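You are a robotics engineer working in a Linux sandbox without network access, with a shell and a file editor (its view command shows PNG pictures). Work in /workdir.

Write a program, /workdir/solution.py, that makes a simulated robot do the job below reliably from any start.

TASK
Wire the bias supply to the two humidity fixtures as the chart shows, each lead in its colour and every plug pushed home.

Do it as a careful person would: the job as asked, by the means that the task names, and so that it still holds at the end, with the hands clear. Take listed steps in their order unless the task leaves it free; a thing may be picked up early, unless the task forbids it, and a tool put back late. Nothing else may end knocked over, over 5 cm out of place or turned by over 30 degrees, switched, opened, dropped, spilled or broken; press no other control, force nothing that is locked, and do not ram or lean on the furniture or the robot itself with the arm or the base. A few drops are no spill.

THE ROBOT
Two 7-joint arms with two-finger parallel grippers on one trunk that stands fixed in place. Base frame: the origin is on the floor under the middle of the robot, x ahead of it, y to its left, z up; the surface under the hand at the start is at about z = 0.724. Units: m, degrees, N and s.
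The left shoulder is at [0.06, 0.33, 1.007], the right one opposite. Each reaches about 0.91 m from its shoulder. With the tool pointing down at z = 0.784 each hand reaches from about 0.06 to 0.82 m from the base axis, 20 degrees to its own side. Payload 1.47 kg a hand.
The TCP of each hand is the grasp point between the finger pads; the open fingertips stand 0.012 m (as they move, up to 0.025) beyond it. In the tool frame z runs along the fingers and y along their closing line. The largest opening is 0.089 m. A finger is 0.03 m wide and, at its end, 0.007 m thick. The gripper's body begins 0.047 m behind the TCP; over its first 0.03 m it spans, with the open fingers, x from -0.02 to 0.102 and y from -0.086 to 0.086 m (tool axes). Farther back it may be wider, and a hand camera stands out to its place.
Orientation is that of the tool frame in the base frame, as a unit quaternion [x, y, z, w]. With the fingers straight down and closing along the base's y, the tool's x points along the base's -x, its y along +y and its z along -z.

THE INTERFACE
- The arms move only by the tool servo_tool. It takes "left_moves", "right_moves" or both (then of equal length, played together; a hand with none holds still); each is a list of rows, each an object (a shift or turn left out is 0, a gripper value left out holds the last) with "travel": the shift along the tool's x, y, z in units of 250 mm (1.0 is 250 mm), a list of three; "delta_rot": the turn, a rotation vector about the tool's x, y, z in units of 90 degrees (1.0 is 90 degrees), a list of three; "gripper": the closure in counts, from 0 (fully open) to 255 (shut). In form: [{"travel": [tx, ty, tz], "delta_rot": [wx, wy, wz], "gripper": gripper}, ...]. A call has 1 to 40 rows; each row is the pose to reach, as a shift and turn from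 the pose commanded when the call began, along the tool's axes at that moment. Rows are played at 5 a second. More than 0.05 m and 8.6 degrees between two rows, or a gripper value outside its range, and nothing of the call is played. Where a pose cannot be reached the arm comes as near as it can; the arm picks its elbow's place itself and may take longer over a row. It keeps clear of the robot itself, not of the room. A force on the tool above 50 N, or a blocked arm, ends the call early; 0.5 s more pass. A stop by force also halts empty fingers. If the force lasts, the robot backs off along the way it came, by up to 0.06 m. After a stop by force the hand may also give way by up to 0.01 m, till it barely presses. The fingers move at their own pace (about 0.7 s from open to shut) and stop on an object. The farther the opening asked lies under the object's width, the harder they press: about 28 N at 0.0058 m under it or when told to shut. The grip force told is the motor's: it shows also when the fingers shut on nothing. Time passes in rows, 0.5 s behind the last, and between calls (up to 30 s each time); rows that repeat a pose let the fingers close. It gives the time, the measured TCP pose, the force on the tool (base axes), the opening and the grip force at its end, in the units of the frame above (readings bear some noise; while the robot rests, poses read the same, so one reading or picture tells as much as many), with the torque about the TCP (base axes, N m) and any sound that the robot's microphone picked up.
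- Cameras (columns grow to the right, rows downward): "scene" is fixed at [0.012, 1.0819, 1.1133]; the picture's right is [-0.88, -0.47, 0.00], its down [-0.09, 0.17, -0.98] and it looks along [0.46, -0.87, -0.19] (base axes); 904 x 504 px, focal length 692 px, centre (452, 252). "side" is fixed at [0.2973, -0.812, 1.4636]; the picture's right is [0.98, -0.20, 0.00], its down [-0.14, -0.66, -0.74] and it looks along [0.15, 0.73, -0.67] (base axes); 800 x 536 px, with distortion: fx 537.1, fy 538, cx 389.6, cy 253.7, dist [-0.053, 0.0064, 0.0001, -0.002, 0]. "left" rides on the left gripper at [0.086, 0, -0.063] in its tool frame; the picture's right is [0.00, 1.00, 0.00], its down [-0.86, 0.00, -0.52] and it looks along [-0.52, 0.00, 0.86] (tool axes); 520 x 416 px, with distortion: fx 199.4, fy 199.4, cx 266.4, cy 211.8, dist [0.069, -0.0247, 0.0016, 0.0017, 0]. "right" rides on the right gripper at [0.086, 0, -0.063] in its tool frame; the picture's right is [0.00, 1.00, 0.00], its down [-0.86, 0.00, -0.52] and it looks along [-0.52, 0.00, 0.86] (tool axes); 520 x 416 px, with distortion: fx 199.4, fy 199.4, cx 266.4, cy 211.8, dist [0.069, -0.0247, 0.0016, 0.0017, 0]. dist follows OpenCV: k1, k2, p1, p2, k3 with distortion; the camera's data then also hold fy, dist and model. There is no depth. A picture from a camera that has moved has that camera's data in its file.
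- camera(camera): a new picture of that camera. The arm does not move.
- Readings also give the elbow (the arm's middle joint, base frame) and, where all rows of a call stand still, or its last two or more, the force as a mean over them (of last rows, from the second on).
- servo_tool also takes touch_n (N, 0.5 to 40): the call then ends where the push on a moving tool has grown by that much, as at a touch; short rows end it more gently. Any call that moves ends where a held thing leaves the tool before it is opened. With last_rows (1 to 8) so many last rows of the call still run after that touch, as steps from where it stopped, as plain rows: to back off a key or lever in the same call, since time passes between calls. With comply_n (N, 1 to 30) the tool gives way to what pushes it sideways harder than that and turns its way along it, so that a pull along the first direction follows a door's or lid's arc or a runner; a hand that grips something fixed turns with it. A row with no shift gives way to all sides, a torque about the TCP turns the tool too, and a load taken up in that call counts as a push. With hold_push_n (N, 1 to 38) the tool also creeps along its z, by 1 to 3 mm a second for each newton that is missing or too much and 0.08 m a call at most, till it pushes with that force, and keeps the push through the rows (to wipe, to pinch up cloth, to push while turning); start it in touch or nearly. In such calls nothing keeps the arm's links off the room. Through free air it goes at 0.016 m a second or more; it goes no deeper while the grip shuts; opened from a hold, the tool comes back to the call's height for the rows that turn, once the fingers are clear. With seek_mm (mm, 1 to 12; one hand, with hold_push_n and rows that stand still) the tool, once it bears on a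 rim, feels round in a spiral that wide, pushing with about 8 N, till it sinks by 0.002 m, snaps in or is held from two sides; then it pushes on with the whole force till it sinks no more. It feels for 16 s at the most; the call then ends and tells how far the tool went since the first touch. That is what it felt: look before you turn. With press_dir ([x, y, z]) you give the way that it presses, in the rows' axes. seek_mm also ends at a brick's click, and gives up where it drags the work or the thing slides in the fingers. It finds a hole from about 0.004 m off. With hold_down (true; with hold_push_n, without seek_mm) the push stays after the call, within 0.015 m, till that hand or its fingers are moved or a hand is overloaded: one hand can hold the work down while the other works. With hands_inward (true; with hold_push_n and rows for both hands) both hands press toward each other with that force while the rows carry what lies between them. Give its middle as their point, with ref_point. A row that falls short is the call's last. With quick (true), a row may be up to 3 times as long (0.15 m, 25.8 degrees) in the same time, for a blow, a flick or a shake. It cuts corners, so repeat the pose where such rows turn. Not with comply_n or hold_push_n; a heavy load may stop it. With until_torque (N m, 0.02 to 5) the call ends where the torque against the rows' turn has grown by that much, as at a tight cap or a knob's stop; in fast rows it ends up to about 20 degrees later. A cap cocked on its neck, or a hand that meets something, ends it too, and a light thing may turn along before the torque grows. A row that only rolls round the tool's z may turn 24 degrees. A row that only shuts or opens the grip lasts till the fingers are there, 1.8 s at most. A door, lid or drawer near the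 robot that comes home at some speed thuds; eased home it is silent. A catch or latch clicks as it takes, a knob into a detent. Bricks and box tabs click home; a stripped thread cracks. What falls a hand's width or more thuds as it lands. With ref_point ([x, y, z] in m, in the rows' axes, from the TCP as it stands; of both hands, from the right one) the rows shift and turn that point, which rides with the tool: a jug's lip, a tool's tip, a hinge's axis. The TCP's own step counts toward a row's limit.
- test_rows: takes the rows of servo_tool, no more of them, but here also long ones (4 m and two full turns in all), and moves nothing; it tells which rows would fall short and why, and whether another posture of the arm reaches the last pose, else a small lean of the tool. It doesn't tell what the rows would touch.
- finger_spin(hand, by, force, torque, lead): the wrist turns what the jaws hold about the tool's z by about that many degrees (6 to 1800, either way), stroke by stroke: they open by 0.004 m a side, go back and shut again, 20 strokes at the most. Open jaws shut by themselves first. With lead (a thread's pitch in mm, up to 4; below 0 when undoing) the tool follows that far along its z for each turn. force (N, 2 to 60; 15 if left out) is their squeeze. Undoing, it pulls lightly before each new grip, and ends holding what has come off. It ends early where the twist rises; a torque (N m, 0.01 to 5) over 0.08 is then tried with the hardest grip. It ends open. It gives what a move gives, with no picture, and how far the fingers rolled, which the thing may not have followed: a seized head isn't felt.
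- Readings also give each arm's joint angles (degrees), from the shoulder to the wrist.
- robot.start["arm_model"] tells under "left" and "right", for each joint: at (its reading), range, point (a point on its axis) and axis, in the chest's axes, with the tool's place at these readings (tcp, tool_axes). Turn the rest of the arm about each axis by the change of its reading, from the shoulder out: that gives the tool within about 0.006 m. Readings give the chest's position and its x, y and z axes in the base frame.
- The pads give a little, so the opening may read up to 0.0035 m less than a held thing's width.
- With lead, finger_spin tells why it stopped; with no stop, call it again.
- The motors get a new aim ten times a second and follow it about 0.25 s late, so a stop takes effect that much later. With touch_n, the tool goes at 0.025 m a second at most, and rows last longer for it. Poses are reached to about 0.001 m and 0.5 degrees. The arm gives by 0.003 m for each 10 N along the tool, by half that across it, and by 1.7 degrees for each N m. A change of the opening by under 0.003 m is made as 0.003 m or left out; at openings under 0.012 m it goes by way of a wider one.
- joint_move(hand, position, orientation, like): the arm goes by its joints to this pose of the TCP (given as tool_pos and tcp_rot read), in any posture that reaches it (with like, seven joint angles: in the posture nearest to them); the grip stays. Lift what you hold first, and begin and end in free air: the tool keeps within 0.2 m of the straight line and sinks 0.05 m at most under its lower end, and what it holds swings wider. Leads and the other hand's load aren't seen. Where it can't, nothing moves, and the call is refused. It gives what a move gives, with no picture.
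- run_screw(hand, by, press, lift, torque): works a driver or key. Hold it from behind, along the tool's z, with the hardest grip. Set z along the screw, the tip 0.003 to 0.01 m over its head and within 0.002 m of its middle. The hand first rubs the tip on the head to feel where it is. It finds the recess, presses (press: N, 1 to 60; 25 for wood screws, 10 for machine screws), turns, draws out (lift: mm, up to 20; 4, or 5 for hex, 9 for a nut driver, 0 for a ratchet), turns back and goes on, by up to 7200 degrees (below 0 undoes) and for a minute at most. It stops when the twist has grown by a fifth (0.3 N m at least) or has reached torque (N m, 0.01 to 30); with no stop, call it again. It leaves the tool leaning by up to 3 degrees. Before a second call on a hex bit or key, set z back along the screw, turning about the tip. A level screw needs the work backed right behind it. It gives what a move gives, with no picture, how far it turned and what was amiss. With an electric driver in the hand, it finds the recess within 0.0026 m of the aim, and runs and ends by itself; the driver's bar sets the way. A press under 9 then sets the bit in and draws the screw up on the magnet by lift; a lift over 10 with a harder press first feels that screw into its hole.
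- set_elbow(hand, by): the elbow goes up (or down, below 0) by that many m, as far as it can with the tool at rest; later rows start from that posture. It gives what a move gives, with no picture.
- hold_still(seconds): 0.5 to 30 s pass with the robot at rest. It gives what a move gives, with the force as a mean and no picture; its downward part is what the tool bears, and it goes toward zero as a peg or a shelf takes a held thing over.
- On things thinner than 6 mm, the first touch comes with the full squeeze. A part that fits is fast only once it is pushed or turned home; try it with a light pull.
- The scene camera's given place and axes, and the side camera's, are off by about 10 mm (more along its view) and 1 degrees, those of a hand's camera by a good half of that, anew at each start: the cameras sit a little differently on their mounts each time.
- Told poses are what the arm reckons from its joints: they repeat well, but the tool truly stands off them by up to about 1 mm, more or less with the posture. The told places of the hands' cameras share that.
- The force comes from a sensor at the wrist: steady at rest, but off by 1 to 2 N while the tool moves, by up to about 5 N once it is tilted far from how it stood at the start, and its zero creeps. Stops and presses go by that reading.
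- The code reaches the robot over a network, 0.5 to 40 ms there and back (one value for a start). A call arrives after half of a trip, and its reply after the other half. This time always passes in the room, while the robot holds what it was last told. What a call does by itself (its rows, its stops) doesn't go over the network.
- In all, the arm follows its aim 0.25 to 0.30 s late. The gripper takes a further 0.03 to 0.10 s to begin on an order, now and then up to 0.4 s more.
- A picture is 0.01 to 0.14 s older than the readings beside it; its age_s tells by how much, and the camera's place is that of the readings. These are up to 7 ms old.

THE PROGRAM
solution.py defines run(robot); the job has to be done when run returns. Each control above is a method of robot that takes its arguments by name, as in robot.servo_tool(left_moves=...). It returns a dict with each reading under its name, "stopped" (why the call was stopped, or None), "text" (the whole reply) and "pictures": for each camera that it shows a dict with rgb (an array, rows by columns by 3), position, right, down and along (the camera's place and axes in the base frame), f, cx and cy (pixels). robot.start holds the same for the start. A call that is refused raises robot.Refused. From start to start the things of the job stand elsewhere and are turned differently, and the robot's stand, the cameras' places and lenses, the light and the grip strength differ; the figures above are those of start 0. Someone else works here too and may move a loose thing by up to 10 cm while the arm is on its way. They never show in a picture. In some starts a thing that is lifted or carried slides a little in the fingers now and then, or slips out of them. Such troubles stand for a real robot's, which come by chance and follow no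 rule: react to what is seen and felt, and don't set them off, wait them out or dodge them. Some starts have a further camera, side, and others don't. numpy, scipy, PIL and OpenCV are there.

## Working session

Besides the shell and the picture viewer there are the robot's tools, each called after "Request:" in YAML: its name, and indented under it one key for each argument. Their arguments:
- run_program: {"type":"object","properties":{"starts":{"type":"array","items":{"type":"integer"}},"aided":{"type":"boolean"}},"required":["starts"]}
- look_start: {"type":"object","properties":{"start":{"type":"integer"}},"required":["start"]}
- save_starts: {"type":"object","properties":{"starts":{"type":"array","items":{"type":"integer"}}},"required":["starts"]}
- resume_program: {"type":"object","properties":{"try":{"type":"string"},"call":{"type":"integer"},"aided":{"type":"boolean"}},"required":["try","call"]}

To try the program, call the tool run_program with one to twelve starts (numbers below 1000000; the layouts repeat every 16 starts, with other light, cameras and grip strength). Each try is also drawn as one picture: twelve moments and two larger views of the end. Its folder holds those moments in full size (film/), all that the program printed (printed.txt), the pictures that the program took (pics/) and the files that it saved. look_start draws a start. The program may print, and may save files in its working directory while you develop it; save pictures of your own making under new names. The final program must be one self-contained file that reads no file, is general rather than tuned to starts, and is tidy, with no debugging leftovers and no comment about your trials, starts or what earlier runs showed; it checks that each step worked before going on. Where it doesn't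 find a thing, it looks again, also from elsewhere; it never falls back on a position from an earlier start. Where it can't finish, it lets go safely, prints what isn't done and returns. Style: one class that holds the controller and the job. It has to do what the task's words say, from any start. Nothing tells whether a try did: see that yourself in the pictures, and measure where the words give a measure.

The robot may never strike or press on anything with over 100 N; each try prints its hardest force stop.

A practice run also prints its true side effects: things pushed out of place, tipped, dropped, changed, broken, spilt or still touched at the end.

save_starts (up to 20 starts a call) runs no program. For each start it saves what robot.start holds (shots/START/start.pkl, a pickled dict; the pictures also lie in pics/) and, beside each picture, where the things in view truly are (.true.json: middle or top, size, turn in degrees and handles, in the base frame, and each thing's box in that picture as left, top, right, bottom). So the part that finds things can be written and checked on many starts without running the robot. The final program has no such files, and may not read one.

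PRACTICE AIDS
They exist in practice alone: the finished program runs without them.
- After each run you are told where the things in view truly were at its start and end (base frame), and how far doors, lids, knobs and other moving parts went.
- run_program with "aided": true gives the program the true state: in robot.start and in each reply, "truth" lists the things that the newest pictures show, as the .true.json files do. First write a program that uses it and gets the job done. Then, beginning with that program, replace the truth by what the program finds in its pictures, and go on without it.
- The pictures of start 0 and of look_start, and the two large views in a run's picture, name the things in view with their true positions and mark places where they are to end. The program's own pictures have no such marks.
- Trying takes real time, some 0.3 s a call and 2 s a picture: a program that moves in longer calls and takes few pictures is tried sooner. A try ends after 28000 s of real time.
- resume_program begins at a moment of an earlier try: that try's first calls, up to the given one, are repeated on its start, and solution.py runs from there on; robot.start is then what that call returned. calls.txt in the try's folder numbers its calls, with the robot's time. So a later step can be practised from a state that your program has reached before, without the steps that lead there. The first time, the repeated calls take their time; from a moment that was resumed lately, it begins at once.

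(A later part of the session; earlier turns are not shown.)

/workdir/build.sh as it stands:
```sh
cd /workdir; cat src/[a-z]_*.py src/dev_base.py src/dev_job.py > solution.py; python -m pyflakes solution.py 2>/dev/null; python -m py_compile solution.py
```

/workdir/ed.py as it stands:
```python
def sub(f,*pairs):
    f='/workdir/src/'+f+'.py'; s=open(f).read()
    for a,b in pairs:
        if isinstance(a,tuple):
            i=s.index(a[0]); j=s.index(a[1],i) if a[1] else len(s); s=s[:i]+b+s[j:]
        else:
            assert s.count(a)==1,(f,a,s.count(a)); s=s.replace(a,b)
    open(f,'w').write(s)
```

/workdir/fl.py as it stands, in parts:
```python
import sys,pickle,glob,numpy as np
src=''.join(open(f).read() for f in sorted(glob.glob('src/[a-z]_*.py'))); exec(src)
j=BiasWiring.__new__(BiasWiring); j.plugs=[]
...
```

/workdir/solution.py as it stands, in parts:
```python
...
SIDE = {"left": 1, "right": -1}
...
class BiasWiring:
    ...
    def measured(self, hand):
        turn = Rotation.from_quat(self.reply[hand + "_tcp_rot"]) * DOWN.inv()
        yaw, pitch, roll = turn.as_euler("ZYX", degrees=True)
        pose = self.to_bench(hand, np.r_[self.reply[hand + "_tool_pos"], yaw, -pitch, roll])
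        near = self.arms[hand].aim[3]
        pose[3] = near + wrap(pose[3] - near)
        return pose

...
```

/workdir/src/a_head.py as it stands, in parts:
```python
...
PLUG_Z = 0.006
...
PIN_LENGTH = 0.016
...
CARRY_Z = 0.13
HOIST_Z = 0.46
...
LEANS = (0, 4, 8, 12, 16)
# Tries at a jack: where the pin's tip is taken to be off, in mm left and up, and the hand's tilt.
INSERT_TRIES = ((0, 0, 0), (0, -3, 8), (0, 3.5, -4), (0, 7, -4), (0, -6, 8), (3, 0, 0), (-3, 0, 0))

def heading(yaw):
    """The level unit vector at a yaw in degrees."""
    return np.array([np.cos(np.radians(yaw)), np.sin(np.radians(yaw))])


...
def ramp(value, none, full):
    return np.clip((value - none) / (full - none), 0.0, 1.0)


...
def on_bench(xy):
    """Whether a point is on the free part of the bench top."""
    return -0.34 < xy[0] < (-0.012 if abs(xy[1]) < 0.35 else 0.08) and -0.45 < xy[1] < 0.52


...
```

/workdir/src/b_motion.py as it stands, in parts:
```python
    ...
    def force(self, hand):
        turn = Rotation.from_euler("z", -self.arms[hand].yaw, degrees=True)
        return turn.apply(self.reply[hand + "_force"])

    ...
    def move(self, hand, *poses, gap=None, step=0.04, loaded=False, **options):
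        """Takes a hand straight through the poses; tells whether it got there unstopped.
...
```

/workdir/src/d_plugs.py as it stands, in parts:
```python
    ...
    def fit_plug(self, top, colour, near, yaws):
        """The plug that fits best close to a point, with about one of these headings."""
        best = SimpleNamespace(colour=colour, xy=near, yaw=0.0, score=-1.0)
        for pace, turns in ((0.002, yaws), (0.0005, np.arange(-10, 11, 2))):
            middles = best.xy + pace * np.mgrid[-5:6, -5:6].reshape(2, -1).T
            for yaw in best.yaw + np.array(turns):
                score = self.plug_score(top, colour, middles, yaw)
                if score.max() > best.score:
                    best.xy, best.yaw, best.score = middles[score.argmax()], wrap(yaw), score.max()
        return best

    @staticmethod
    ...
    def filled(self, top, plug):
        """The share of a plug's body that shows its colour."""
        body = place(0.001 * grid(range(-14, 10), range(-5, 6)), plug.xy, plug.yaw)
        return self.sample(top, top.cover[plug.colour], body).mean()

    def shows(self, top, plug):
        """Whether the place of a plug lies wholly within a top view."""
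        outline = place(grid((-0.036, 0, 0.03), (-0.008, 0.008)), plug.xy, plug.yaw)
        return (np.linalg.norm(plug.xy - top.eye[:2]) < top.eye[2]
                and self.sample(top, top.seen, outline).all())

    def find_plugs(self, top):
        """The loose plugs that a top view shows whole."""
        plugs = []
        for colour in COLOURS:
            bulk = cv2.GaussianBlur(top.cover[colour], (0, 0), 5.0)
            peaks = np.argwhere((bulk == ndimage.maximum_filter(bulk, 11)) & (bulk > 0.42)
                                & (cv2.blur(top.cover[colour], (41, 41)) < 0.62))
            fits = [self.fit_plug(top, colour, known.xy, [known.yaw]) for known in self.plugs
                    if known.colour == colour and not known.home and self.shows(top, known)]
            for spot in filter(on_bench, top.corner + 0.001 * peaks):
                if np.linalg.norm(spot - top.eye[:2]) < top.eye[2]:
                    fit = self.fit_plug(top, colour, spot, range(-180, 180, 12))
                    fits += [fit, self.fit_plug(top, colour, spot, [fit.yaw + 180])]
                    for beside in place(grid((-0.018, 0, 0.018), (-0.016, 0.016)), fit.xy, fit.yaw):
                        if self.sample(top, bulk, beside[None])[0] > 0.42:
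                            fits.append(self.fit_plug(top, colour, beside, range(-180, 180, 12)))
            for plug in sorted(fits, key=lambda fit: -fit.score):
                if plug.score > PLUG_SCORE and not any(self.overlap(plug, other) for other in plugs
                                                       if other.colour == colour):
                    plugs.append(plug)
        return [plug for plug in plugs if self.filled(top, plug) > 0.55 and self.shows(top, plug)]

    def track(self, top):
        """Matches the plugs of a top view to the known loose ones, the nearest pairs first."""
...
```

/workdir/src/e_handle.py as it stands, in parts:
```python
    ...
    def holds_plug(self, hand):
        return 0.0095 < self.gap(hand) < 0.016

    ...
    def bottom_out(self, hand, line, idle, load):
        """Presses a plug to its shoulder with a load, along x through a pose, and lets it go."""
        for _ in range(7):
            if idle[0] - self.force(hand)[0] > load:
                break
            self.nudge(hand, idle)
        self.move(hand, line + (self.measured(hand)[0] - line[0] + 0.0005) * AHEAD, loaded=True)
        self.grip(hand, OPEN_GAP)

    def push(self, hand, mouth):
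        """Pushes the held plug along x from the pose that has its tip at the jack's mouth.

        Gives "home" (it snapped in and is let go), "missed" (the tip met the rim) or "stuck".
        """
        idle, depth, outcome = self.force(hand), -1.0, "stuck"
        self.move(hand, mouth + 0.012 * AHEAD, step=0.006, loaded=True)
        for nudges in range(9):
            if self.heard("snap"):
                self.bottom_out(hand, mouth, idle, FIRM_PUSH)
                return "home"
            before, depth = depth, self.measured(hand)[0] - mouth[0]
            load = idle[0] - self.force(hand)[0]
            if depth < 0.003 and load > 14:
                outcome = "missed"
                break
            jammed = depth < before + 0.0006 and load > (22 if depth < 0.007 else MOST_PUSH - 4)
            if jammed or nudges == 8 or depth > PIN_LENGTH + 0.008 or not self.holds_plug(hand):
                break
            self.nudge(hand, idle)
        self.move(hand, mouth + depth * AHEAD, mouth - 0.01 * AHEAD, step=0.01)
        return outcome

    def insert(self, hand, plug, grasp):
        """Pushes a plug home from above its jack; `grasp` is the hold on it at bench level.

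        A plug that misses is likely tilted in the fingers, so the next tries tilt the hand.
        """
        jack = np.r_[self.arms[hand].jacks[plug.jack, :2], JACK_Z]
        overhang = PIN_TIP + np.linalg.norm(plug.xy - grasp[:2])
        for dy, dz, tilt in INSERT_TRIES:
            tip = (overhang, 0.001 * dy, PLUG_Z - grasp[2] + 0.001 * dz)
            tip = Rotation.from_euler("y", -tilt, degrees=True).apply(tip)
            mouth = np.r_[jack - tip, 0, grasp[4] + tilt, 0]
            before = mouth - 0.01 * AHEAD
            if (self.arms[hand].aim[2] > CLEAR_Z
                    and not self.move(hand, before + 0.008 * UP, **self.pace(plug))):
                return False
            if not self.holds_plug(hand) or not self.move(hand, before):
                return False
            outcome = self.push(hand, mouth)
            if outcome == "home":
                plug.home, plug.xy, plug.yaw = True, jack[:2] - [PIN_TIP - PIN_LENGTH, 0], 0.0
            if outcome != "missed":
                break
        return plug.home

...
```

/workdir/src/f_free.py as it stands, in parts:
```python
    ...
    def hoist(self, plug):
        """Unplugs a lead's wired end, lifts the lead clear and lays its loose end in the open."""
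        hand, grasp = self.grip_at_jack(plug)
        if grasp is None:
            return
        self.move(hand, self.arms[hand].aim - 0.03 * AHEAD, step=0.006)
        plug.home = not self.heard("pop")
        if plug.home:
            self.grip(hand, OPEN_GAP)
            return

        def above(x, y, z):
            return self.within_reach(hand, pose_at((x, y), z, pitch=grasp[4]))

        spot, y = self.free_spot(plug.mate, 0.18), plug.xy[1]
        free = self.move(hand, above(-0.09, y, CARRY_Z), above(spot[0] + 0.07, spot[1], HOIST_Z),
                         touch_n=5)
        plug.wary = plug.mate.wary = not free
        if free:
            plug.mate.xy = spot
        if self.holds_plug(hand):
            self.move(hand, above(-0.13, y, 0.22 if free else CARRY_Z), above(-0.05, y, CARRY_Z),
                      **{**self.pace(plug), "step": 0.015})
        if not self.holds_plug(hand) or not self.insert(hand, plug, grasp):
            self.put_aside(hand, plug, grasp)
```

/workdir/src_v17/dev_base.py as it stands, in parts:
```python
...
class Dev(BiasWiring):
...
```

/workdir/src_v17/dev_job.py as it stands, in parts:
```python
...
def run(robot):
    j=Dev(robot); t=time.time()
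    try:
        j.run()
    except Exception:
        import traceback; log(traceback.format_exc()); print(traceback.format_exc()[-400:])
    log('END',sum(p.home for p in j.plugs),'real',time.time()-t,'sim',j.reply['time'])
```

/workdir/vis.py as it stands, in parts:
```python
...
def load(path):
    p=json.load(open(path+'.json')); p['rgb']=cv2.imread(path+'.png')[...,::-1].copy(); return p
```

View /workdir/my/r.png

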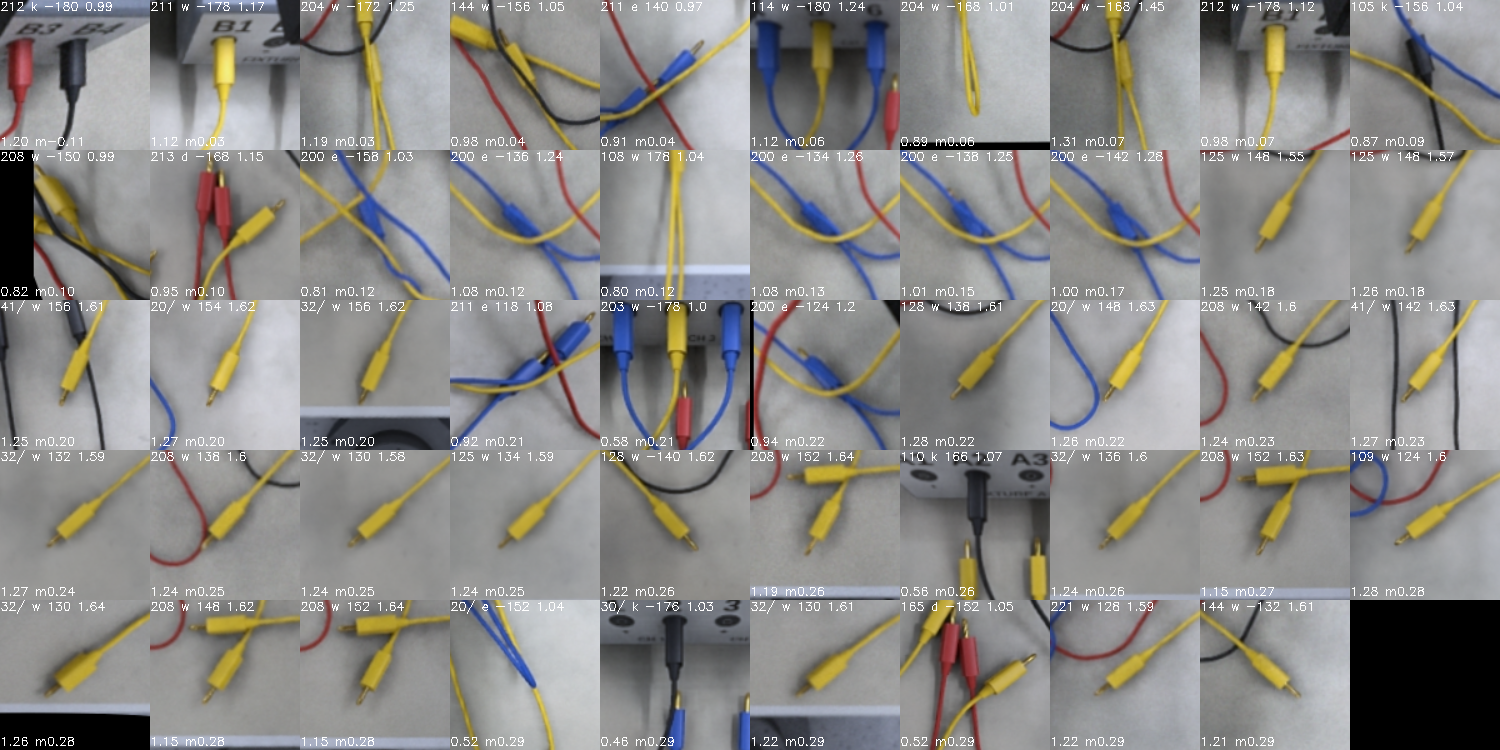

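```bash
cd /workdir && python - <<'E'
from ed import sub
sub('d_plugs',
 ('''        """The plug that fits best close to a point, with about one of these headings."""
''','''        """The plug that fits best close to a point, with about one of these headings.

        Few plugs point away from the panels, so such a fit counts for less unless it is clean.
        """
'''),
 ('''score.max()
        return best
''','''score.max()
        best.score -= 0.3 * ramp(abs(best.yaw), 100, 125) * ramp(best.score, 1.55, 1.45)
        return best
'''),
 ('''        return [plug for plug in plugs if self.filled(top, plug) > 0.55 and self.shows(top, plug)]
''','''        return [plug for plug in plugs
                if on_bench(plug.xy) and self.filled(top, plug) > 0.55 and self.shows(top, plug)]
'''))
sub('a_head',
 (('# Tries at a jack:','\n\n\ndef heading'),
  '''# Tries at a jack: how far up the pin's tip is taken to be off, and the hand's tilt.
INSERT_TRIES = ((0.0, 0), (-0.003, 8), (0.0035, -4))'''))
sub('e_handle',
 ('''            if depth < 0.003 and load > 14:
''','''            if depth < 0.003 and load > 14 or nudges == 0 and load > 19:
'''),
 ('''            if jammed or nudges == 8 or depth > PIN_LENGTH + 0.008 or not self.holds_plug(hand):
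''','''            slipped = depth > PIN_LENGTH + 0.002 or not self.holds_plug(hand)
            if jammed or slipped or nudges == 8 or self.reply["stopped"]:
'''),
 ('''            if idle[0] - self.force(hand)[0] > load:
''','''            if idle[0] - self.force(hand)[0] > load or self.reply["stopped"]:
'''),
 ('''        for dy, dz, tilt in INSERT_TRIES:
            tip = (overhang, 0.001 * dy, PLUG_Z - grasp[2] + 0.001 * dz)
''','''        for rise, tilt in INSERT_TRIES:
            tip = (overhang, 0.0, PLUG_Z - grasp[2] + rise)
'''))
sub('f_free',
 ('''        """Unplugs a lead's wired end, lifts the lead clear and lays its loose end in the open."""
''','''        """Unplugs a lead's wired end, lifts the lead clear and lays its loose end in the open.

        The second time, it also draws the lead away, in case that is hooked round another.
        """
'''),
 (('''        free = self.move(hand, above(-0.09, y, CARRY_Z)''','''        plug.wary = plug.mate.wary = not free'''),
  '''        way = [above(-0.09, y, CARRY_Z), above(spot[0] + 0.07, spot[1], HOIST_Z)]
        if plug.mate.hoists > 1:
            away = plug.mate.xy[1] + 0.25 * np.sign(plug.mate.jack - plug.jack)
            way.insert(1, above(-0.27, np.clip(away, -0.24, 0.24), HOIST_Z - 0.02))
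        free = self.move(hand, *way, touch_n=5) or not self.reply["stopped"]
'''))
E
grep -h "snap" runs/01[0479]_*/log.txt | grep -c stopped; grep -h "snap" -A1 runs/01[0479]_*/log.txt | grep stopped | cut -c1-300; python - <<'E'
import pickle,glob
s=pickle.load(open(glob.glob('/workdir/shots/*/start.pkl')[0],'rb'))
print([j['range'] for j in s['arm_model']['left']['joints']] if 'joints' in s['arm_model']['left'] else s['arm_model']['left'].keys())
E
```

```text
0
dict_keys(['at', 'range', 'point', 'axis', 'slides', 'tcp', 'tool_axes'])
```

```bash
cd /workdir && python - <<'E'
from ed import sub
sub('f_free',(' or not self.reply["stopped"]\n','\n'))
E
grep -n "view 72 \|view 105 \|view 50 " runs/019_start200/log.txt; cat > mkres.py <<'E'
import sys,base64
run,n=sys.argv[1],int(sys.argv[2])
b=base64.b64encode(open(f'runs/{run}/s{n:03d}.pkl','rb').read()).decode()
import glob
src=''.join(open(f).read() for f in sorted(glob.glob('src/[a-z]_*.py')))+open('src/dev_base.py').read()+open('src/dev_job.py').read()
src=src.replace("    j=Dev(robot); t=time.time()\n",f"""    j=Dev(robot); t=time.time()
    import base64
    j.plugs,j.arms=pickle.loads(base64.b64decode('{b}'))
    for h in SIDE: j.arms[h].aim=j.measured(h)
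    j.prepare=lambda:True
""")
open('solution.py','w').write(src)
E
python mkres.py 019_start200 105; python -m py_compile solution.py
```

```text
466:  #409 view 50 right
621:  #546 view 72 right
926:  #794 view 105 right
```

Request:
resume_program:
  try: "019_start200"
  call: 794

```text
start 200: the program ran to its end; ended at 1703 s after 184 calls; force stops 0; side effects: none; picture: runs/020_start200/film.png
truly, at the start (base frame, m): red test lead middle [0.612, 0.275, 0.731]; red banana plug middle [0.732, 0.261, 0.735], turned -110.0 degrees; red banana plug middle [0.713, 0.209, 0.735], turned -110.0 degrees; black test lead middle [0.437, 0.046, 0.731]; black banana plug middle [0.559, 0.006, 0.735], turned -123.0 degrees; black banana plug middle [0.528, -0.041, 0.735], turned -123.0 degrees; yellow test lead middle [0.398, 0.139, 0.731]; yellow banana plug middle [0.517, 0.107, 0.735], turned -118.0 degrees; yellow banana plug middle [0.491, 0.058, 0.735], turned -118.0 degrees; blue test lead middle [0.404, -0.122, 0.732]; blue banana plug middle [0.521, -0.088, 0.735], turned -88.0 degrees; blue banana plug middle [0.523, -0.144, 0.735], turned -91.0 degrees; yellow test lead middle [0.286, -0.38, 0.731]; yellow banana plug middle [0.403, -0.351, 0.735], turned -89.0 degrees; yellow banana plug middle [0.404, -0.407, 0.735], turned -89.0 degrees; blue test lead middle [0.327, -0.251, 0.731]
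truly, at the end (base frame, m): red test lead middle [0.537, 0.059, 0.748]; red banana plug middle [0.659, 0.133, 0.771], turned -102.0 degrees; red banana plug middle [0.62, -0.056, 0.771], turned -102.0 degrees; black test lead middle [0.522, 0.024, 0.746]; black banana plug middle [0.652, 0.098, 0.77], turned -102.0 degrees; black banana plug middle [0.613, -0.091, 0.77], turned -102.0 degrees; yellow test lead middle [0.53, -0.047, 0.747]; yellow banana plug middle [0.645, 0.063, 0.77], turned -101.0 degrees; yellow banana plug middle [0.591, -0.197, 0.77], turned -102.0 degrees; blue test lead middle [0.524, -0.095, 0.753]; blue banana plug middle [0.637, 0.028, 0.771], turned -102.0 degrees; blue banana plug middle [0.583, -0.232, 0.771], turned -102.0 degrees; yellow test lead middle [0.49, -0.235, 0.753]; yellow banana plug middle [0.605, -0.126, 0.77], turned -101.0 degrees; yellow banana plug middle [0.552, -0.385, 0.77], turned -102.0 degrees; blue test lead middle [0.475, -0.273, 0.749]
```

```bash
cd /workdir && ALL=1 python sm.py 020 | cut -c1-900; grep -n "460.0 0.0" runs/020_*/log.txt | cut -c1-250
```

```text
== 020_start200
blu>A4 LOST:6:7 S7:6(-91,11,66)c75 HOIST <#28 pop> home S9:6(-104,17,60)c113 pull S10:6(-99,16,56)c98 pull S11:6(-94,11,46)c27 pull LOST:6:19 S19:6(-90,4,48)c59 HOIST <#107 pop> home S20:6(-183,65,-18)c0 missed stuck PUTDOWN S23:6(-217,98,2)c0 missed home True
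END 16 real 590.7822 1702.7 pulls 3 grip 28 outs 0
33:  #29 t1447.9 r [-140.0 30.0 460.0 0.0 0.0 0.0] err [-1.5 0.1 -0.5 0.1 0.1 0.1] gap 11.9/28 F [0.6, 0.3, -2.0] q [-46, 24, 97, 77, -25, 105, -123]   
122:  #108 t1584.8 r [-140.0 30.0 460.0 0.0 0.0 0.0] err [-1.8 0.7 0.0 0.0 0.4 -0.1] gap 11.9/28 F [0.5, 0.7, -1.1] q [-48, 16, 91, 77, -17, 102, -129]   
```

```bash
cd /workdir && sh build.sh; awk 'length>100{print FILENAME":"FNR}' src/[a-z]_*.py; python mock.py 0.2 014_100 2>&1 | tail -1
```

```text
014_100 12
```

Request:
run_program:
  starts: [224,225,226,228,229,231,232,233,234,237,239,240]

```text
start 224: the program ran to its end; ended at 848 s after 494 calls; force stops 0; side effects: none; picture: runs/021_start224/film.png
truly, at the start (base frame, m): red test lead middle [0.413, 0.196, 0.727]; red banana plug middle [0.487, 0.292, 0.731], turned -51.0 degrees; red banana plug middle [0.522, 0.248, 0.731], turned -51.0 degrees; black test lead middle [0.39, 0.093, 0.728]; black banana plug middle [0.519, 0.085, 0.731], turned -99.0 degrees; black banana plug middle [0.498, 0.032, 0.731], turned -106.0 degrees; yellow test lead middle [0.37, 0.131, 0.729]; yellow banana plug middle [0.483, 0.175, 0.731], turned -74.0 degrees; yellow banana plug middle [0.494, 0.137, 0.731], turned -79.0 degrees; blue test lead middle [0.416, -0.044, 0.727]; blue banana plug middle [0.531, -0.005, 0.731], turned -85.0 degrees; blue banana plug middle [0.536, -0.061, 0.731], turned -85.0 degrees; yellow test lead middle [0.494, -0.391, 0.727]; yellow banana plug middle [0.593, -0.322, 0.731], turned -69.0 degrees; yellow banana plug middle [0.613, -0.374, 0.731], turned -69.0 degrees; blue test lead middle [0.408, -0.278, 0.727]
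truly, at the end (base frame, m): red test lead middle [0.485, 0.124, 0.748]; red banana plug middle [0.578, 0.234, 0.767], turned -82.0 degrees; red banana plug middle [0.604, 0.043, 0.767], turned -82.0 degrees; black test lead middle [0.485, 0.084, 0.741]; black banana plug middle [0.583, 0.199, 0.767], turned -82.0 degrees; black banana plug middle [0.609, 0.007, 0.767], turned -82.0 degrees; yellow test lead middle [0.546, 0.022, 0.755]; yellow banana plug middle [0.623, -0.1, 0.767], turned 97.0 degrees; yellow banana plug middle [0.588, 0.163, 0.767], turned -82.0 degrees; blue test lead middle [0.52, -0.017, 0.746]; blue banana plug middle [0.592, 0.127, 0.767], turned -82.0 degrees; blue banana plug middle [0.628, -0.135, 0.767], turned -83.0 degrees; yellow test lead middle [0.54, -0.173, 0.752]; yellow banana plug middle [0.613, -0.028, 0.767], turned -82.0 degrees; yellow banana plug middle [0.649, -0.291, 0.767], turned -82.0 degrees; blue test lead middle [0.537, -0.208, 0.747]

start 225: the program ran to its end; ended at 748 s after 443 calls; force stops 0; side effects: none; picture: runs/021_start225/film.png
truly, at the start (base frame, m): red test lead middle [0.388, 0.206, 0.713]; red banana plug middle [0.465, 0.3, 0.716], turned -52.0 degrees; red banana plug middle [0.498, 0.255, 0.716], turned -53.0 degrees; black test lead middle [0.429, -0.008, 0.713]; black banana plug middle [0.522, 0.067, 0.716], turned -76.0 degrees; black banana plug middle [0.557, 0.022, 0.716], turned -61.0 degrees; yellow test lead middle [0.316, 0.108, 0.712]; yellow banana plug middle [0.43, 0.157, 0.716], turned -73.0 degrees; yellow banana plug middle [0.438, 0.109, 0.716], turned -81.0 degrees; blue test lead middle [0.418, -0.05, 0.714]; blue banana plug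 middle [0.539, -0.042, 0.716], turned -96.0 degrees; blue banana plug middle [0.53, -0.089, 0.716], turned -98.0 degrees; yellow test lead middle [0.405, -0.395, 0.713]; yellow banana plug middle [0.507, -0.331, 0.716], turned -72.0 degrees; yellow banana plug middle [0.525, -0.385, 0.716], turned -72.0 degrees; blue test lead middle [0.42, -0.244, 0.713]
truly, at the end (base frame, m): red test lead middle [0.487, 0.115, 0.733]; red banana plug middle [0.589, 0.217, 0.752], turned -87.0 degrees; red banana plug middle [0.599, 0.024, 0.752], turned -87.0 degrees; black test lead middle [0.484, 0.075, 0.727]; black banana plug middle [0.591, 0.181, 0.752], turned -87.0 degrees; black banana plug middle [0.601, -0.011, 0.752], turned -87.0 degrees; yellow test lead middle [0.505, 0.008, 0.732]; yellow banana plug middle [0.593, 0.145, 0.752], turned -87.0 degrees; yellow banana plug middle [0.606, -0.119, 0.752], turned -87.0 degrees; blue test lead middle [0.511, -0.027, 0.73]; blue banana plug middle [0.594, 0.109, 0.752], turned -87.0 degrees; blue banana plug middle [0.608, -0.155, 0.752], turned -87.0 degrees; yellow test lead middle [0.518, -0.185, 0.734]; yellow banana plug middle [0.603, -0.048, 0.752], turned -87.0 degrees; yellow banana plug middle [0.616, -0.312, 0.752], turned -87.0 degrees; blue test lead middle [0.512, -0.22, 0.731]

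start 226: the program ran to its end; ended at 1247 s after 687 calls; force stops 0; side effects: none; picture: runs/021_start226/film.png
truly, at the start (base frame, m): red test lead middle [0.376, 0.308, 0.715]; red banana plug middle [0.497, 0.308, 0.718], turned -103.0 degrees; red banana plug middle [0.484, 0.254, 0.718], turned -104.0 degrees; black test lead middle [0.325, 0.092, 0.715]; black banana plug middle [0.449, 0.121, 0.718], turned -89.0 degrees; black banana plug middle [0.45, 0.065, 0.718], turned -89.0 degrees; yellow test lead middle [0.278, 0.186, 0.715]; yellow banana plug middle [0.399, 0.212, 0.718], turned -91.0 degrees; yellow banana plug middle [0.399, 0.156, 0.718], turned -91.0 degrees; blue test lead middle [0.358, -0.046, 0.715]; blue banana plug middle [0.472, -0.005, 0.718], turned -84.0 degrees; blue banana plug middle [0.479, -0.061, 0.718], turned -84.0 degrees; yellow test lead middle [0.313, -0.355, 0.715]; yellow banana plug middle [0.418, -0.291, 0.718], turned -73.0 degrees; yellow banana plug middle [0.431, -0.347, 0.718], turned -72.0 degrees; blue test lead middle [0.396, -0.296, 0.715]
truly, at the end (base frame, m): red test lead middle [0.436, 0.147, 0.737]; red banana plug middle [0.533, 0.252, 0.754], turned -85.0 degrees; red banana plug middle [0.551, 0.059, 0.754], turned -85.0 degrees; black test lead middle [0.433, 0.11, 0.73]; black banana plug middle [0.537, 0.216, 0.754], turned -85.0 degrees; black banana plug middle [0.554, 0.024, 0.754], turned -85.0 degrees; yellow test lead middle [0.457, 0.039, 0.734]; yellow banana plug middle [0.54, 0.18, 0.754], turned -85.0 degrees; yellow banana plug middle [0.564, -0.084, 0.754], turned -85.0 degrees; blue test lead middle [0.489, -0.003, 0.739]; blue banana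 plug middle [0.543, 0.144, 0.754], turned 95.0 degrees; blue banana plug middle [0.567, -0.12, 0.754], turned 82.0 degrees; yellow test lead middle [0.48, -0.155, 0.738]; yellow banana plug middle [0.558, -0.012, 0.754], turned -85.0 degrees; yellow banana plug middle [0.582, -0.276, 0.754], turned -85.0 degrees; blue test lead middle [0.473, -0.189, 0.733]

start 228: the program ran to its end; ended at 1044 s after 578 calls; force stops 0; side effects: none; picture: runs/021_start228/film.png
truly, at the start (base frame, m): red test lead middle [0.346, 0.328, 0.716]; red banana plug middle [0.467, 0.317, 0.719], turned -109.0 degrees; red banana plug middle [0.448, 0.264, 0.719], turned -109.0 degrees; black test lead middle [0.397, 0.03, 0.716]; black banana plug middle [0.502, 0.1, 0.719], turned -69.0 degrees; black banana plug middle [0.522, 0.048, 0.719], turned -69.0 degrees; yellow test lead middle [0.354, 0.174, 0.716]; yellow banana plug middle [0.476, 0.197, 0.719], turned -92.0 degrees; yellow banana plug middle [0.474, 0.141, 0.719], turned -93.0 degrees; blue test lead middle [0.458, -0.045, 0.716]; blue banana plug middle [0.569, 0.006, 0.719], turned -79.0 degrees; blue banana plug middle [0.579, -0.049, 0.719], turned -79.0 degrees; yellow test lead middle [0.419, -0.385, 0.716]; yellow banana plug middle [0.511, -0.306, 0.719], turned -62.0 degrees; yellow banana plug middle [0.535, -0.357, 0.719], turned -58.0 degrees; blue test lead middle [0.51, -0.362, 0.716]
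truly, at the end (base frame, m): red test lead middle [0.509, 0.144, 0.737]; red banana plug middle [0.603, 0.246, 0.755], turned -83.0 degrees; red banana plug middle [0.627, 0.054, 0.755], turned -83.0 degrees; black test lead middle [0.508, 0.1, 0.731]; black banana plug middle [0.607, 0.21, 0.755], turned -83.0 degrees; black banana plug middle [0.631, 0.019, 0.755], turned -83.0 degrees; yellow test lead middle [0.534, 0.031, 0.734]; yellow banana plug middle [0.612, 0.174, 0.755], turned -83.0 degrees; yellow banana plug middle [0.644, -0.089, 0.755], turned -83.0 degrees; blue test lead middle [0.542, -0.004, 0.734]; blue banana plug middle [0.616, 0.139, 0.755], turned -83.0 degrees; blue banana plug middle [0.649, -0.124, 0.755], turned -83.0 degrees; yellow test lead middle [0.568, -0.167, 0.738]; yellow banana plug middle [0.635, -0.017, 0.755], turned -83.0 degrees; yellow banana plug middle [0.668, -0.28, 0.755], turned -83.0 degrees; blue test lead middle [0.578, -0.178, 0.74]

start 229: the program ran to its end; ended at 970 s after 544 calls; force stops 0; side effects: none; picture: runs/021_start229/film.png
truly, at the start (base frame, m): red test lead middle [0.461, 0.24, 0.723]; red banana plug middle [0.582, 0.23, 0.727], turned -108.0 degrees; red banana plug middle [0.565, 0.177, 0.727], turned -108.0 degrees; black test lead middle [0.498, 0.057, 0.723]; black banana plug middle [0.622, 0.084, 0.727], turned -91.0 degrees; black banana plug middle [0.621, 0.028, 0.727], turned -91.0 degrees; yellow test lead middle [0.549, 0.21, 0.724]; yellow banana plug middle [0.673, 0.208, 0.727], turned -108.0 degrees; yellow banana plug middle [0.656, 0.155, 0.727], turned -108.0 degrees; blue test lead middle [0.519, -0.025, 0.723]; blue banana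 plug middle [0.64, -0.026, 0.727], turned -104.0 degrees; blue banana plug middle [0.626, -0.08, 0.727], turned -104.0 degrees; yellow test lead middle [0.414, -0.298, 0.723]; yellow banana plug middle [0.535, -0.299, 0.727], turned -104.0 degrees; yellow banana plug middle [0.521, -0.354, 0.727], turned -104.0 degrees; blue test lead middle [0.421, -0.195, 0.723]
truly, at the end (base frame, m): red test lead middle [0.6, 0.134, 0.742]; red banana plug middle [0.722, 0.21, 0.763], turned -100.0 degrees; red banana plug middle [0.688, 0.02, 0.763], turned -100.0 degrees; black test lead middle [0.597, 0.109, 0.748]; black banana plug middle [0.715, 0.175, 0.763], turned -100.0 degrees; black banana plug middle [0.681, -0.015, 0.763], turned -100.0 degrees; yellow test lead middle [0.593, 0.027, 0.74]; yellow banana plug middle [0.709, 0.139, 0.763], turned -100.0 degrees; yellow banana plug middle [0.662, -0.122, 0.763], turned -100.0 degrees; blue test lead middle [0.589, -0.011, 0.742]; blue banana plug middle [0.703, 0.104, 0.763], turned -100.0 degrees; blue banana plug middle [0.656, -0.157, 0.763], turned -100.0 degrees; yellow test lead middle [0.56, -0.166, 0.747]; yellow banana plug middle [0.675, -0.051, 0.762], turned -100.0 degrees; yellow banana plug middle [0.628, -0.311, 0.763], turned -100.0 degrees; blue test lead middle [0.546, -0.199, 0.742]

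start 231: the program ran to its end; ended at 894 s after 464 calls; force stops 0; side effects: none; picture: runs/021_start231/film.png
truly, at the start (base frame, m): red test lead middle [0.389, 0.204, 0.729]; red banana plug middle [0.504, 0.24, 0.732], turned -86.0 degrees; red banana plug middle [0.508, 0.184, 0.732], turned -86.0 degrees; black test lead middle [0.463, 0.074, 0.729]; black banana plug middle [0.586, 0.043, 0.732], turned -117.0 degrees; black banana plug middle [0.561, -0.007, 0.732], turned -117.0 degrees; yellow test lead middle [0.469, 0.204, 0.733]; yellow banana plug middle [0.576, 0.146, 0.732], turned -132.0 degrees; yellow banana plug middle [0.538, 0.104, 0.732], turned -132.0 degrees; blue test lead middle [0.393, -0.079, 0.729]; blue banana plug middle [0.513, -0.061, 0.732], turned -95.0 degrees; blue banana plug middle [0.508, -0.116, 0.732], turned -95.0 degrees; yellow test lead middle [0.382, -0.34, 0.729]; yellow banana plug middle [0.502, -0.354, 0.732], turned -110.0 degrees; yellow banana plug middle [0.483, -0.406, 0.732], turned -110.0 degrees; blue test lead middle [0.344, -0.226, 0.729]
truly, at the end (base frame, m): red test lead middle [0.531, 0.093, 0.75]; red banana plug middle [0.652, 0.164, 0.768], turned -100.0 degrees; red banana plug middle [0.617, -0.026, 0.769], turned -101.0 degrees; black test lead middle [0.519, 0.053, 0.743]; black banana plug middle [0.646, 0.129, 0.768], turned -100.0 degrees; black banana plug middle [0.611, -0.061, 0.768], turned -101.0 degrees; yellow test lead middle [0.521, -0.02, 0.747]; yellow banana plug middle [0.639, 0.093, 0.768], turned -100.0 degrees; yellow banana plug middle [0.591, -0.167, 0.768], turned -101.0 degrees; blue test lead middle [0.519, -0.056, 0.747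]; blue banana plug middle [0.633, 0.058, 0.768], turned -100.0 degrees; blue banana plug middle [0.585, -0.203, 0.768], turned -101.0 degrees; yellow test lead middle [0.491, -0.21, 0.751]; yellow banana plug middle [0.604, -0.097, 0.768], turned -100.0 degrees; yellow banana plug middle [0.557, -0.357, 0.768], turned -101.0 degrees; blue test lead middle [0.477, -0.242, 0.745]

start 232: the program ran to its end; ended at 855 s after 493 calls; force stops 0; side effects: none; picture: runs/021_start232/film.png
truly, at the start (base frame, m): red test lead middle [0.612, 0.275, 0.732]; red banana plug middle [0.732, 0.261, 0.736], turned -110.0 degrees; red banana plug middle [0.713, 0.209, 0.736], turned -110.0 degrees; black test lead middle [0.437, 0.046, 0.732]; black banana plug middle [0.559, 0.006, 0.736], turned -123.0 degrees; black banana plug middle [0.528, -0.041, 0.736], turned -123.0 degrees; yellow test lead middle [0.398, 0.139, 0.732]; yellow banana plug middle [0.517, 0.107, 0.736], turned -118.0 degrees; yellow banana plug middle [0.491, 0.058, 0.736], turned -118.0 degrees; blue test lead middle [0.404, -0.122, 0.733]; blue banana plug middle [0.521, -0.088, 0.736], turned -88.0 degrees; blue banana plug middle [0.523, -0.144, 0.736], turned -91.0 degrees; yellow test lead middle [0.286, -0.38, 0.732]; yellow banana plug middle [0.403, -0.351, 0.736], turned -89.0 degrees; yellow banana plug middle [0.404, -0.407, 0.736], turned -89.0 degrees; blue test lead middle [0.327, -0.251, 0.732]
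truly, at the end (base frame, m): red test lead middle [0.535, 0.058, 0.751]; red banana plug middle [0.659, 0.133, 0.772], turned -102.0 degrees; red banana plug middle [0.62, -0.056, 0.772], turned -102.0 degrees; black test lead middle [0.522, 0.025, 0.748]; black banana plug middle [0.652, 0.098, 0.772], turned -102.0 degrees; black banana plug middle [0.613, -0.091, 0.772], turned -102.0 degrees; yellow test lead middle [0.525, -0.047, 0.753]; yellow banana plug middle [0.645, 0.063, 0.772], turned -102.0 degrees; yellow banana plug middle [0.591, -0.197, 0.772], turned -102.0 degrees; blue test lead middle [0.531, -0.078, 0.759]; blue banana plug middle [0.584, -0.232, 0.772], turned -102.0 degrees; blue banana plug middle [0.637, 0.028, 0.772], turned -102.0 degrees; yellow test lead middle [0.49, -0.237, 0.753]; yellow banana plug middle [0.605, -0.126, 0.772], turned -101.0 degrees; yellow banana plug middle [0.552, -0.386, 0.772], turned -102.0 degrees; blue test lead middle [0.473, -0.272, 0.75]

start 233: the program ran to its end; ended at 925 s after 533 calls; force stops 1, the hardest at 50 N; side effects: none; picture: runs/021_start233/film.png
truly, at the start (base frame, m): red test lead middle [0.529, 0.209, 0.731]; red banana plug middle [0.628, 0.279, 0.735], turned -68.0 degrees; red banana plug middle [0.649, 0.227, 0.735], turned -68.0 degrees; black test lead middle [0.37, 0.005, 0.732]; black banana plug middle [0.511, 0.031, 0.735], turned -88.0 degrees; black banana plug middle [0.471, -0.015, 0.735], turned -75.0 degrees; yellow test lead middle [0.431, 0.211, 0.732]; yellow banana plug middle [0.538, 0.148, 0.735], turned -131.0 degrees; yellow banana plug middle [0.499, 0.108, 0.735], turned -134.0 degrees; blue test lead middle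 [0.366, -0.054, 0.732]; blue banana plug middle [0.486, -0.067, 0.735], turned -108.0 degrees; blue banana plug middle [0.468, -0.119, 0.735], turned -110.0 degrees; yellow test lead middle [0.247, -0.337, 0.731]; yellow banana plug middle [0.356, -0.283, 0.735], turned -77.0 degrees; yellow banana plug middle [0.368, -0.338, 0.735], turned -77.0 degrees; blue test lead middle [0.345, -0.275, 0.734]
truly, at the end (base frame, m): red test lead middle [0.505, 0.081, 0.752]; red banana plug middle [0.626, 0.161, 0.771], turned -99.0 degrees; red banana plug middle [0.596, -0.03, 0.771], turned -99.0 degrees; black test lead middle [0.495, 0.052, 0.748]; black banana plug middle [0.62, 0.125, 0.771], turned -99.0 degrees; black banana plug middle [0.591, -0.065, 0.771], turned -99.0 degrees; yellow test lead middle [0.5, -0.027, 0.749]; yellow banana plug middle [0.615, 0.09, 0.771], turned -99.0 degrees; yellow banana plug middle [0.574, -0.172, 0.771], turned -99.0 degrees; blue test lead middle [0.5, -0.059, 0.75]; blue banana plug middle [0.609, 0.054, 0.771], turned -99.0 degrees; blue banana plug middle [0.568, -0.207, 0.771], turned -99.0 degrees; yellow test lead middle [0.476, -0.219, 0.75]; yellow banana plug middle [0.585, -0.101, 0.771], turned -99.0 degrees; yellow banana plug middle [0.544, -0.363, 0.771], turned -99.0 degrees; blue test lead middle [0.465, -0.258, 0.751]

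start 234: the program ran to its end; ended at 996 s after 554 calls; force stops 0; side effects: none; picture: runs/021_start234/film.png
truly, at the start (base frame, m): red test lead middle [0.394, 0.204, 0.715]; red banana plug middle [0.507, 0.247, 0.719], turned -83.0 degrees; red banana plug middle [0.515, 0.191, 0.719], turned -83.0 degrees; black test lead middle [0.42, 0.012, 0.715]; black banana plug middle [0.547, 0.007, 0.719], turned -103.0 degrees; black banana plug middle [0.532, -0.047, 0.719], turned -105.0 degrees; yellow test lead middle [0.41, 0.099, 0.715]; yellow banana plug middle [0.53, 0.134, 0.719], turned -82.0 degrees; yellow banana plug middle [0.53, 0.078, 0.719], turned -91.0 degrees; blue test lead middle [0.346, -0.087, 0.715]; blue banana plug middle [0.467, -0.082, 0.719], turned -101.0 degrees; blue banana plug middle [0.456, -0.137, 0.719], turned -101.0 degrees; yellow test lead middle [0.286, -0.41, 0.715]; yellow banana plug middle [0.401, -0.401, 0.719], turned -99.0 degrees; yellow banana plug middle [0.402, -0.455, 0.719], turned -101.0 degrees; blue test lead middle [0.335, -0.34, 0.715]
truly, at the end (base frame, m): red test lead middle [0.489, 0.059, 0.736]; red banana plug middle [0.61, 0.138, 0.755], turned -99.0 degrees; red banana plug middle [0.579, -0.053, 0.755], turned -99.0 degrees; black test lead middle [0.477, 0.023, 0.73]; black banana plug middle [0.604, 0.102, 0.755], turned -99.0 degrees; black banana plug middle [0.573, -0.088, 0.755], turned -99.0 degrees; yellow test lead middle [0.483, -0.049, 0.735]; yellow banana plug middle [0.598, 0.067, 0.755], turned -99.0 degrees; yellow banana plug middle [0.556, -0.195, 0.755], turned -99.0 degrees; blue test lead middle [0.481, -0.085, 0.734]; blue banana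 plug middle [0.592, 0.031, 0.755], turned -99.0 degrees; blue banana plug middle [0.55, -0.23, 0.755], turned -99.0 degrees; yellow test lead middle [0.457, -0.242, 0.736]; yellow banana plug middle [0.567, -0.124, 0.755], turned -99.0 degrees; yellow banana plug middle [0.525, -0.385, 0.755], turned -99.0 degrees; blue test lead middle [0.442, -0.279, 0.733]

start 237: the program ran to its end; ended at 890 s after 473 calls; force stops 0; side effects: none; picture: runs/021_start237/film.png
truly, at the start (base frame, m): red test lead middle [0.436, 0.233, 0.73]; red banana plug middle [0.536, 0.302, 0.734], turned -69.0 degrees; red banana plug middle [0.556, 0.25, 0.734], turned -69.0 degrees; black test lead middle [0.446, -0.049, 0.73]; black banana plug middle [0.547, 0.029, 0.734], turned -65.0 degrees; black banana plug middle [0.57, -0.022, 0.734], turned -65.0 degrees; yellow test lead middle [0.499, 0.058, 0.73]; yellow banana plug middle [0.598, 0.133, 0.734], turned -66.0 degrees; yellow banana plug middle [0.621, 0.082, 0.734], turned -66.0 degrees; blue test lead middle [0.494, -0.144, 0.731]; blue banana plug middle [0.585, -0.064, 0.734], turned -62.0 degrees; blue banana plug middle [0.612, -0.113, 0.734], turned -59.0 degrees; yellow test lead middle [0.563, -0.477, 0.73]; yellow banana plug middle [0.629, -0.376, 0.734], turned -47.0 degrees; yellow banana plug middle [0.668, -0.416, 0.734], turned -47.0 degrees; blue test lead middle [0.56, -0.369, 0.73]
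truly, at the end (base frame, m): red test lead middle [0.553, 0.078, 0.75]; red banana plug middle [0.634, 0.198, 0.77], turned -77.0 degrees; red banana plug middle [0.678, 0.01, 0.77], turned -77.0 degrees; black test lead middle [0.554, 0.045, 0.747]; black banana plug middle [0.642, 0.163, 0.77], turned -77.0 degrees; black banana plug middle [0.686, -0.025, 0.77], turned -77.0 degrees; yellow test lead middle [0.587, -0.022, 0.751]; yellow banana plug middle [0.65, 0.128, 0.77], turned -77.0 degrees; yellow banana plug middle [0.711, -0.13, 0.77], turned -77.0 degrees; blue test lead middle [0.629, -0.074, 0.766]; blue banana plug middle [0.659, 0.093, 0.77], turned 104.0 degrees; blue banana plug middle [0.72, -0.165, 0.77], turned 103.0 degrees; yellow test lead middle [0.637, -0.21, 0.753]; yellow banana plug middle [0.695, -0.06, 0.77], turned -77.0 degrees; yellow banana plug middle [0.756, -0.318, 0.77], turned -77.0 degrees; blue test lead middle [0.637, -0.246, 0.745]

start 239: the program ran to its end; ended at 815 s after 469 calls; force stops 0; side effects: none; picture: runs/021_start239/film.png
truly, at the start (base frame, m): red test lead middle [0.349, 0.084, 0.724]; red banana plug middle [0.467, 0.11, 0.728], turned -91.0 degrees; red banana plug middle [0.466, 0.053, 0.728], turned -91.0 degrees; black test lead middle [0.438, -0.042, 0.724]; black banana plug middle [0.564, -0.027, 0.728], turned -96.0 degrees; black banana plug middle [0.558, -0.083, 0.728], turned -96.0 degrees; yellow test lead middle [0.464, 0.037, 0.724]; yellow banana plug middle [0.573, 0.095, 0.728], turned -75.0 degrees; yellow banana plug middle [0.588, 0.041, 0.728], turned -75.0 degrees; blue test lead middle [0.426, -0.131, 0.724]; blue banana plug middle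 [0.547, -0.128, 0.728], turned -102.0 degrees; blue banana plug middle [0.536, -0.183, 0.728], turned -102.0 degrees; yellow test lead middle [0.395, -0.478, 0.724]; yellow banana plug middle [0.507, -0.436, 0.728], turned -83.0 degrees; yellow banana plug middle [0.515, -0.491, 0.728], turned -83.0 degrees; blue test lead middle [0.402, -0.361, 0.724]
truly, at the end (base frame, m): red test lead middle [0.532, 0.003, 0.744]; red banana plug middle [0.645, 0.1, 0.764], turned -94.0 degrees; red banana plug middle [0.63, -0.093, 0.764], turned -94.0 degrees; black test lead middle [0.524, -0.021, 0.739]; black banana plug middle [0.642, 0.064, 0.764], turned -94.0 degrees; black banana plug middle [0.627, -0.129, 0.764], turned -95.0 degrees; yellow test lead middle [0.535, -0.098, 0.743]; yellow banana plug middle [0.64, 0.028, 0.764], turned -94.0 degrees; yellow banana plug middle [0.619, -0.236, 0.764], turned -95.0 degrees; blue test lead middle [0.536, -0.133, 0.743]; blue banana plug middle [0.637, -0.008, 0.764], turned -94.0 degrees; blue banana plug middle [0.616, -0.272, 0.764], turned -95.0 degrees; yellow test lead middle [0.523, -0.292, 0.747]; yellow banana plug middle [0.625, -0.164, 0.764], turned -94.0 degrees; yellow banana plug middle [0.604, -0.429, 0.764], turned -95.0 degrees; blue test lead middle [0.512, -0.325, 0.742]

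start 240: the program ran to its end; ended at 793 s after 441 calls; force stops 0; side effects: none; picture: runs/021_start240/film.png
truly, at the start (base frame, m): red test lead middle [0.512, 0.209, 0.716]; red banana plug middle [0.586, 0.306, 0.719], turned -51.0 degrees; red banana plug middle [0.621, 0.262, 0.719], turned -51.0 degrees; black test lead middle [0.489, 0.106, 0.716]; black banana plug middle [0.618, 0.098, 0.719], turned -99.0 degrees; black banana plug middle [0.597, 0.046, 0.719], turned -106.0 degrees; yellow test lead middle [0.469, 0.144, 0.718]; yellow banana plug middle [0.582, 0.188, 0.719], turned -74.0 degrees; yellow banana plug middle [0.593, 0.15, 0.719], turned -79.0 degrees; blue test lead middle [0.515, -0.031, 0.716]; blue banana plug middle [0.63, 0.009, 0.719], turned -85.0 degrees; blue banana plug middle [0.635, -0.047, 0.719], turned -85.0 degrees; yellow test lead middle [0.593, -0.377, 0.716]; yellow banana plug middle [0.692, -0.308, 0.719], turned -69.0 degrees; yellow banana plug middle [0.712, -0.361, 0.719], turned -69.0 degrees; blue test lead middle [0.507, -0.265, 0.716]
truly, at the end (base frame, m): red test lead middle [0.585, 0.135, 0.736]; red banana plug middle [0.677, 0.248, 0.755], turned -82.0 degrees; red banana plug middle [0.703, 0.057, 0.755], turned -82.0 degrees; black test lead middle [0.594, 0.107, 0.731]; black banana plug middle [0.682, 0.212, 0.755], turned -82.0 degrees; black banana plug middle [0.708, 0.021, 0.755], turned -82.0 degrees; yellow test lead middle [0.615, 0.034, 0.739]; yellow banana plug middle [0.687, 0.176, 0.755], turned 98.0 degrees; yellow banana plug middle [0.722, -0.086, 0.755], turned 98.0 degrees; blue test lead middle [0.62, -0.004, 0.732]; blue banana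 plug middle [0.692, 0.141, 0.755], turned -82.0 degrees; blue banana plug middle [0.727, -0.122, 0.755], turned -83.0 degrees; yellow test lead middle [0.667, -0.152, 0.749]; yellow banana plug middle [0.713, -0.015, 0.755], turned -82.0 degrees; yellow banana plug middle [0.748, -0.277, 0.755], turned -83.0 degrees; blue test lead middle [0.636, -0.195, 0.733]
```

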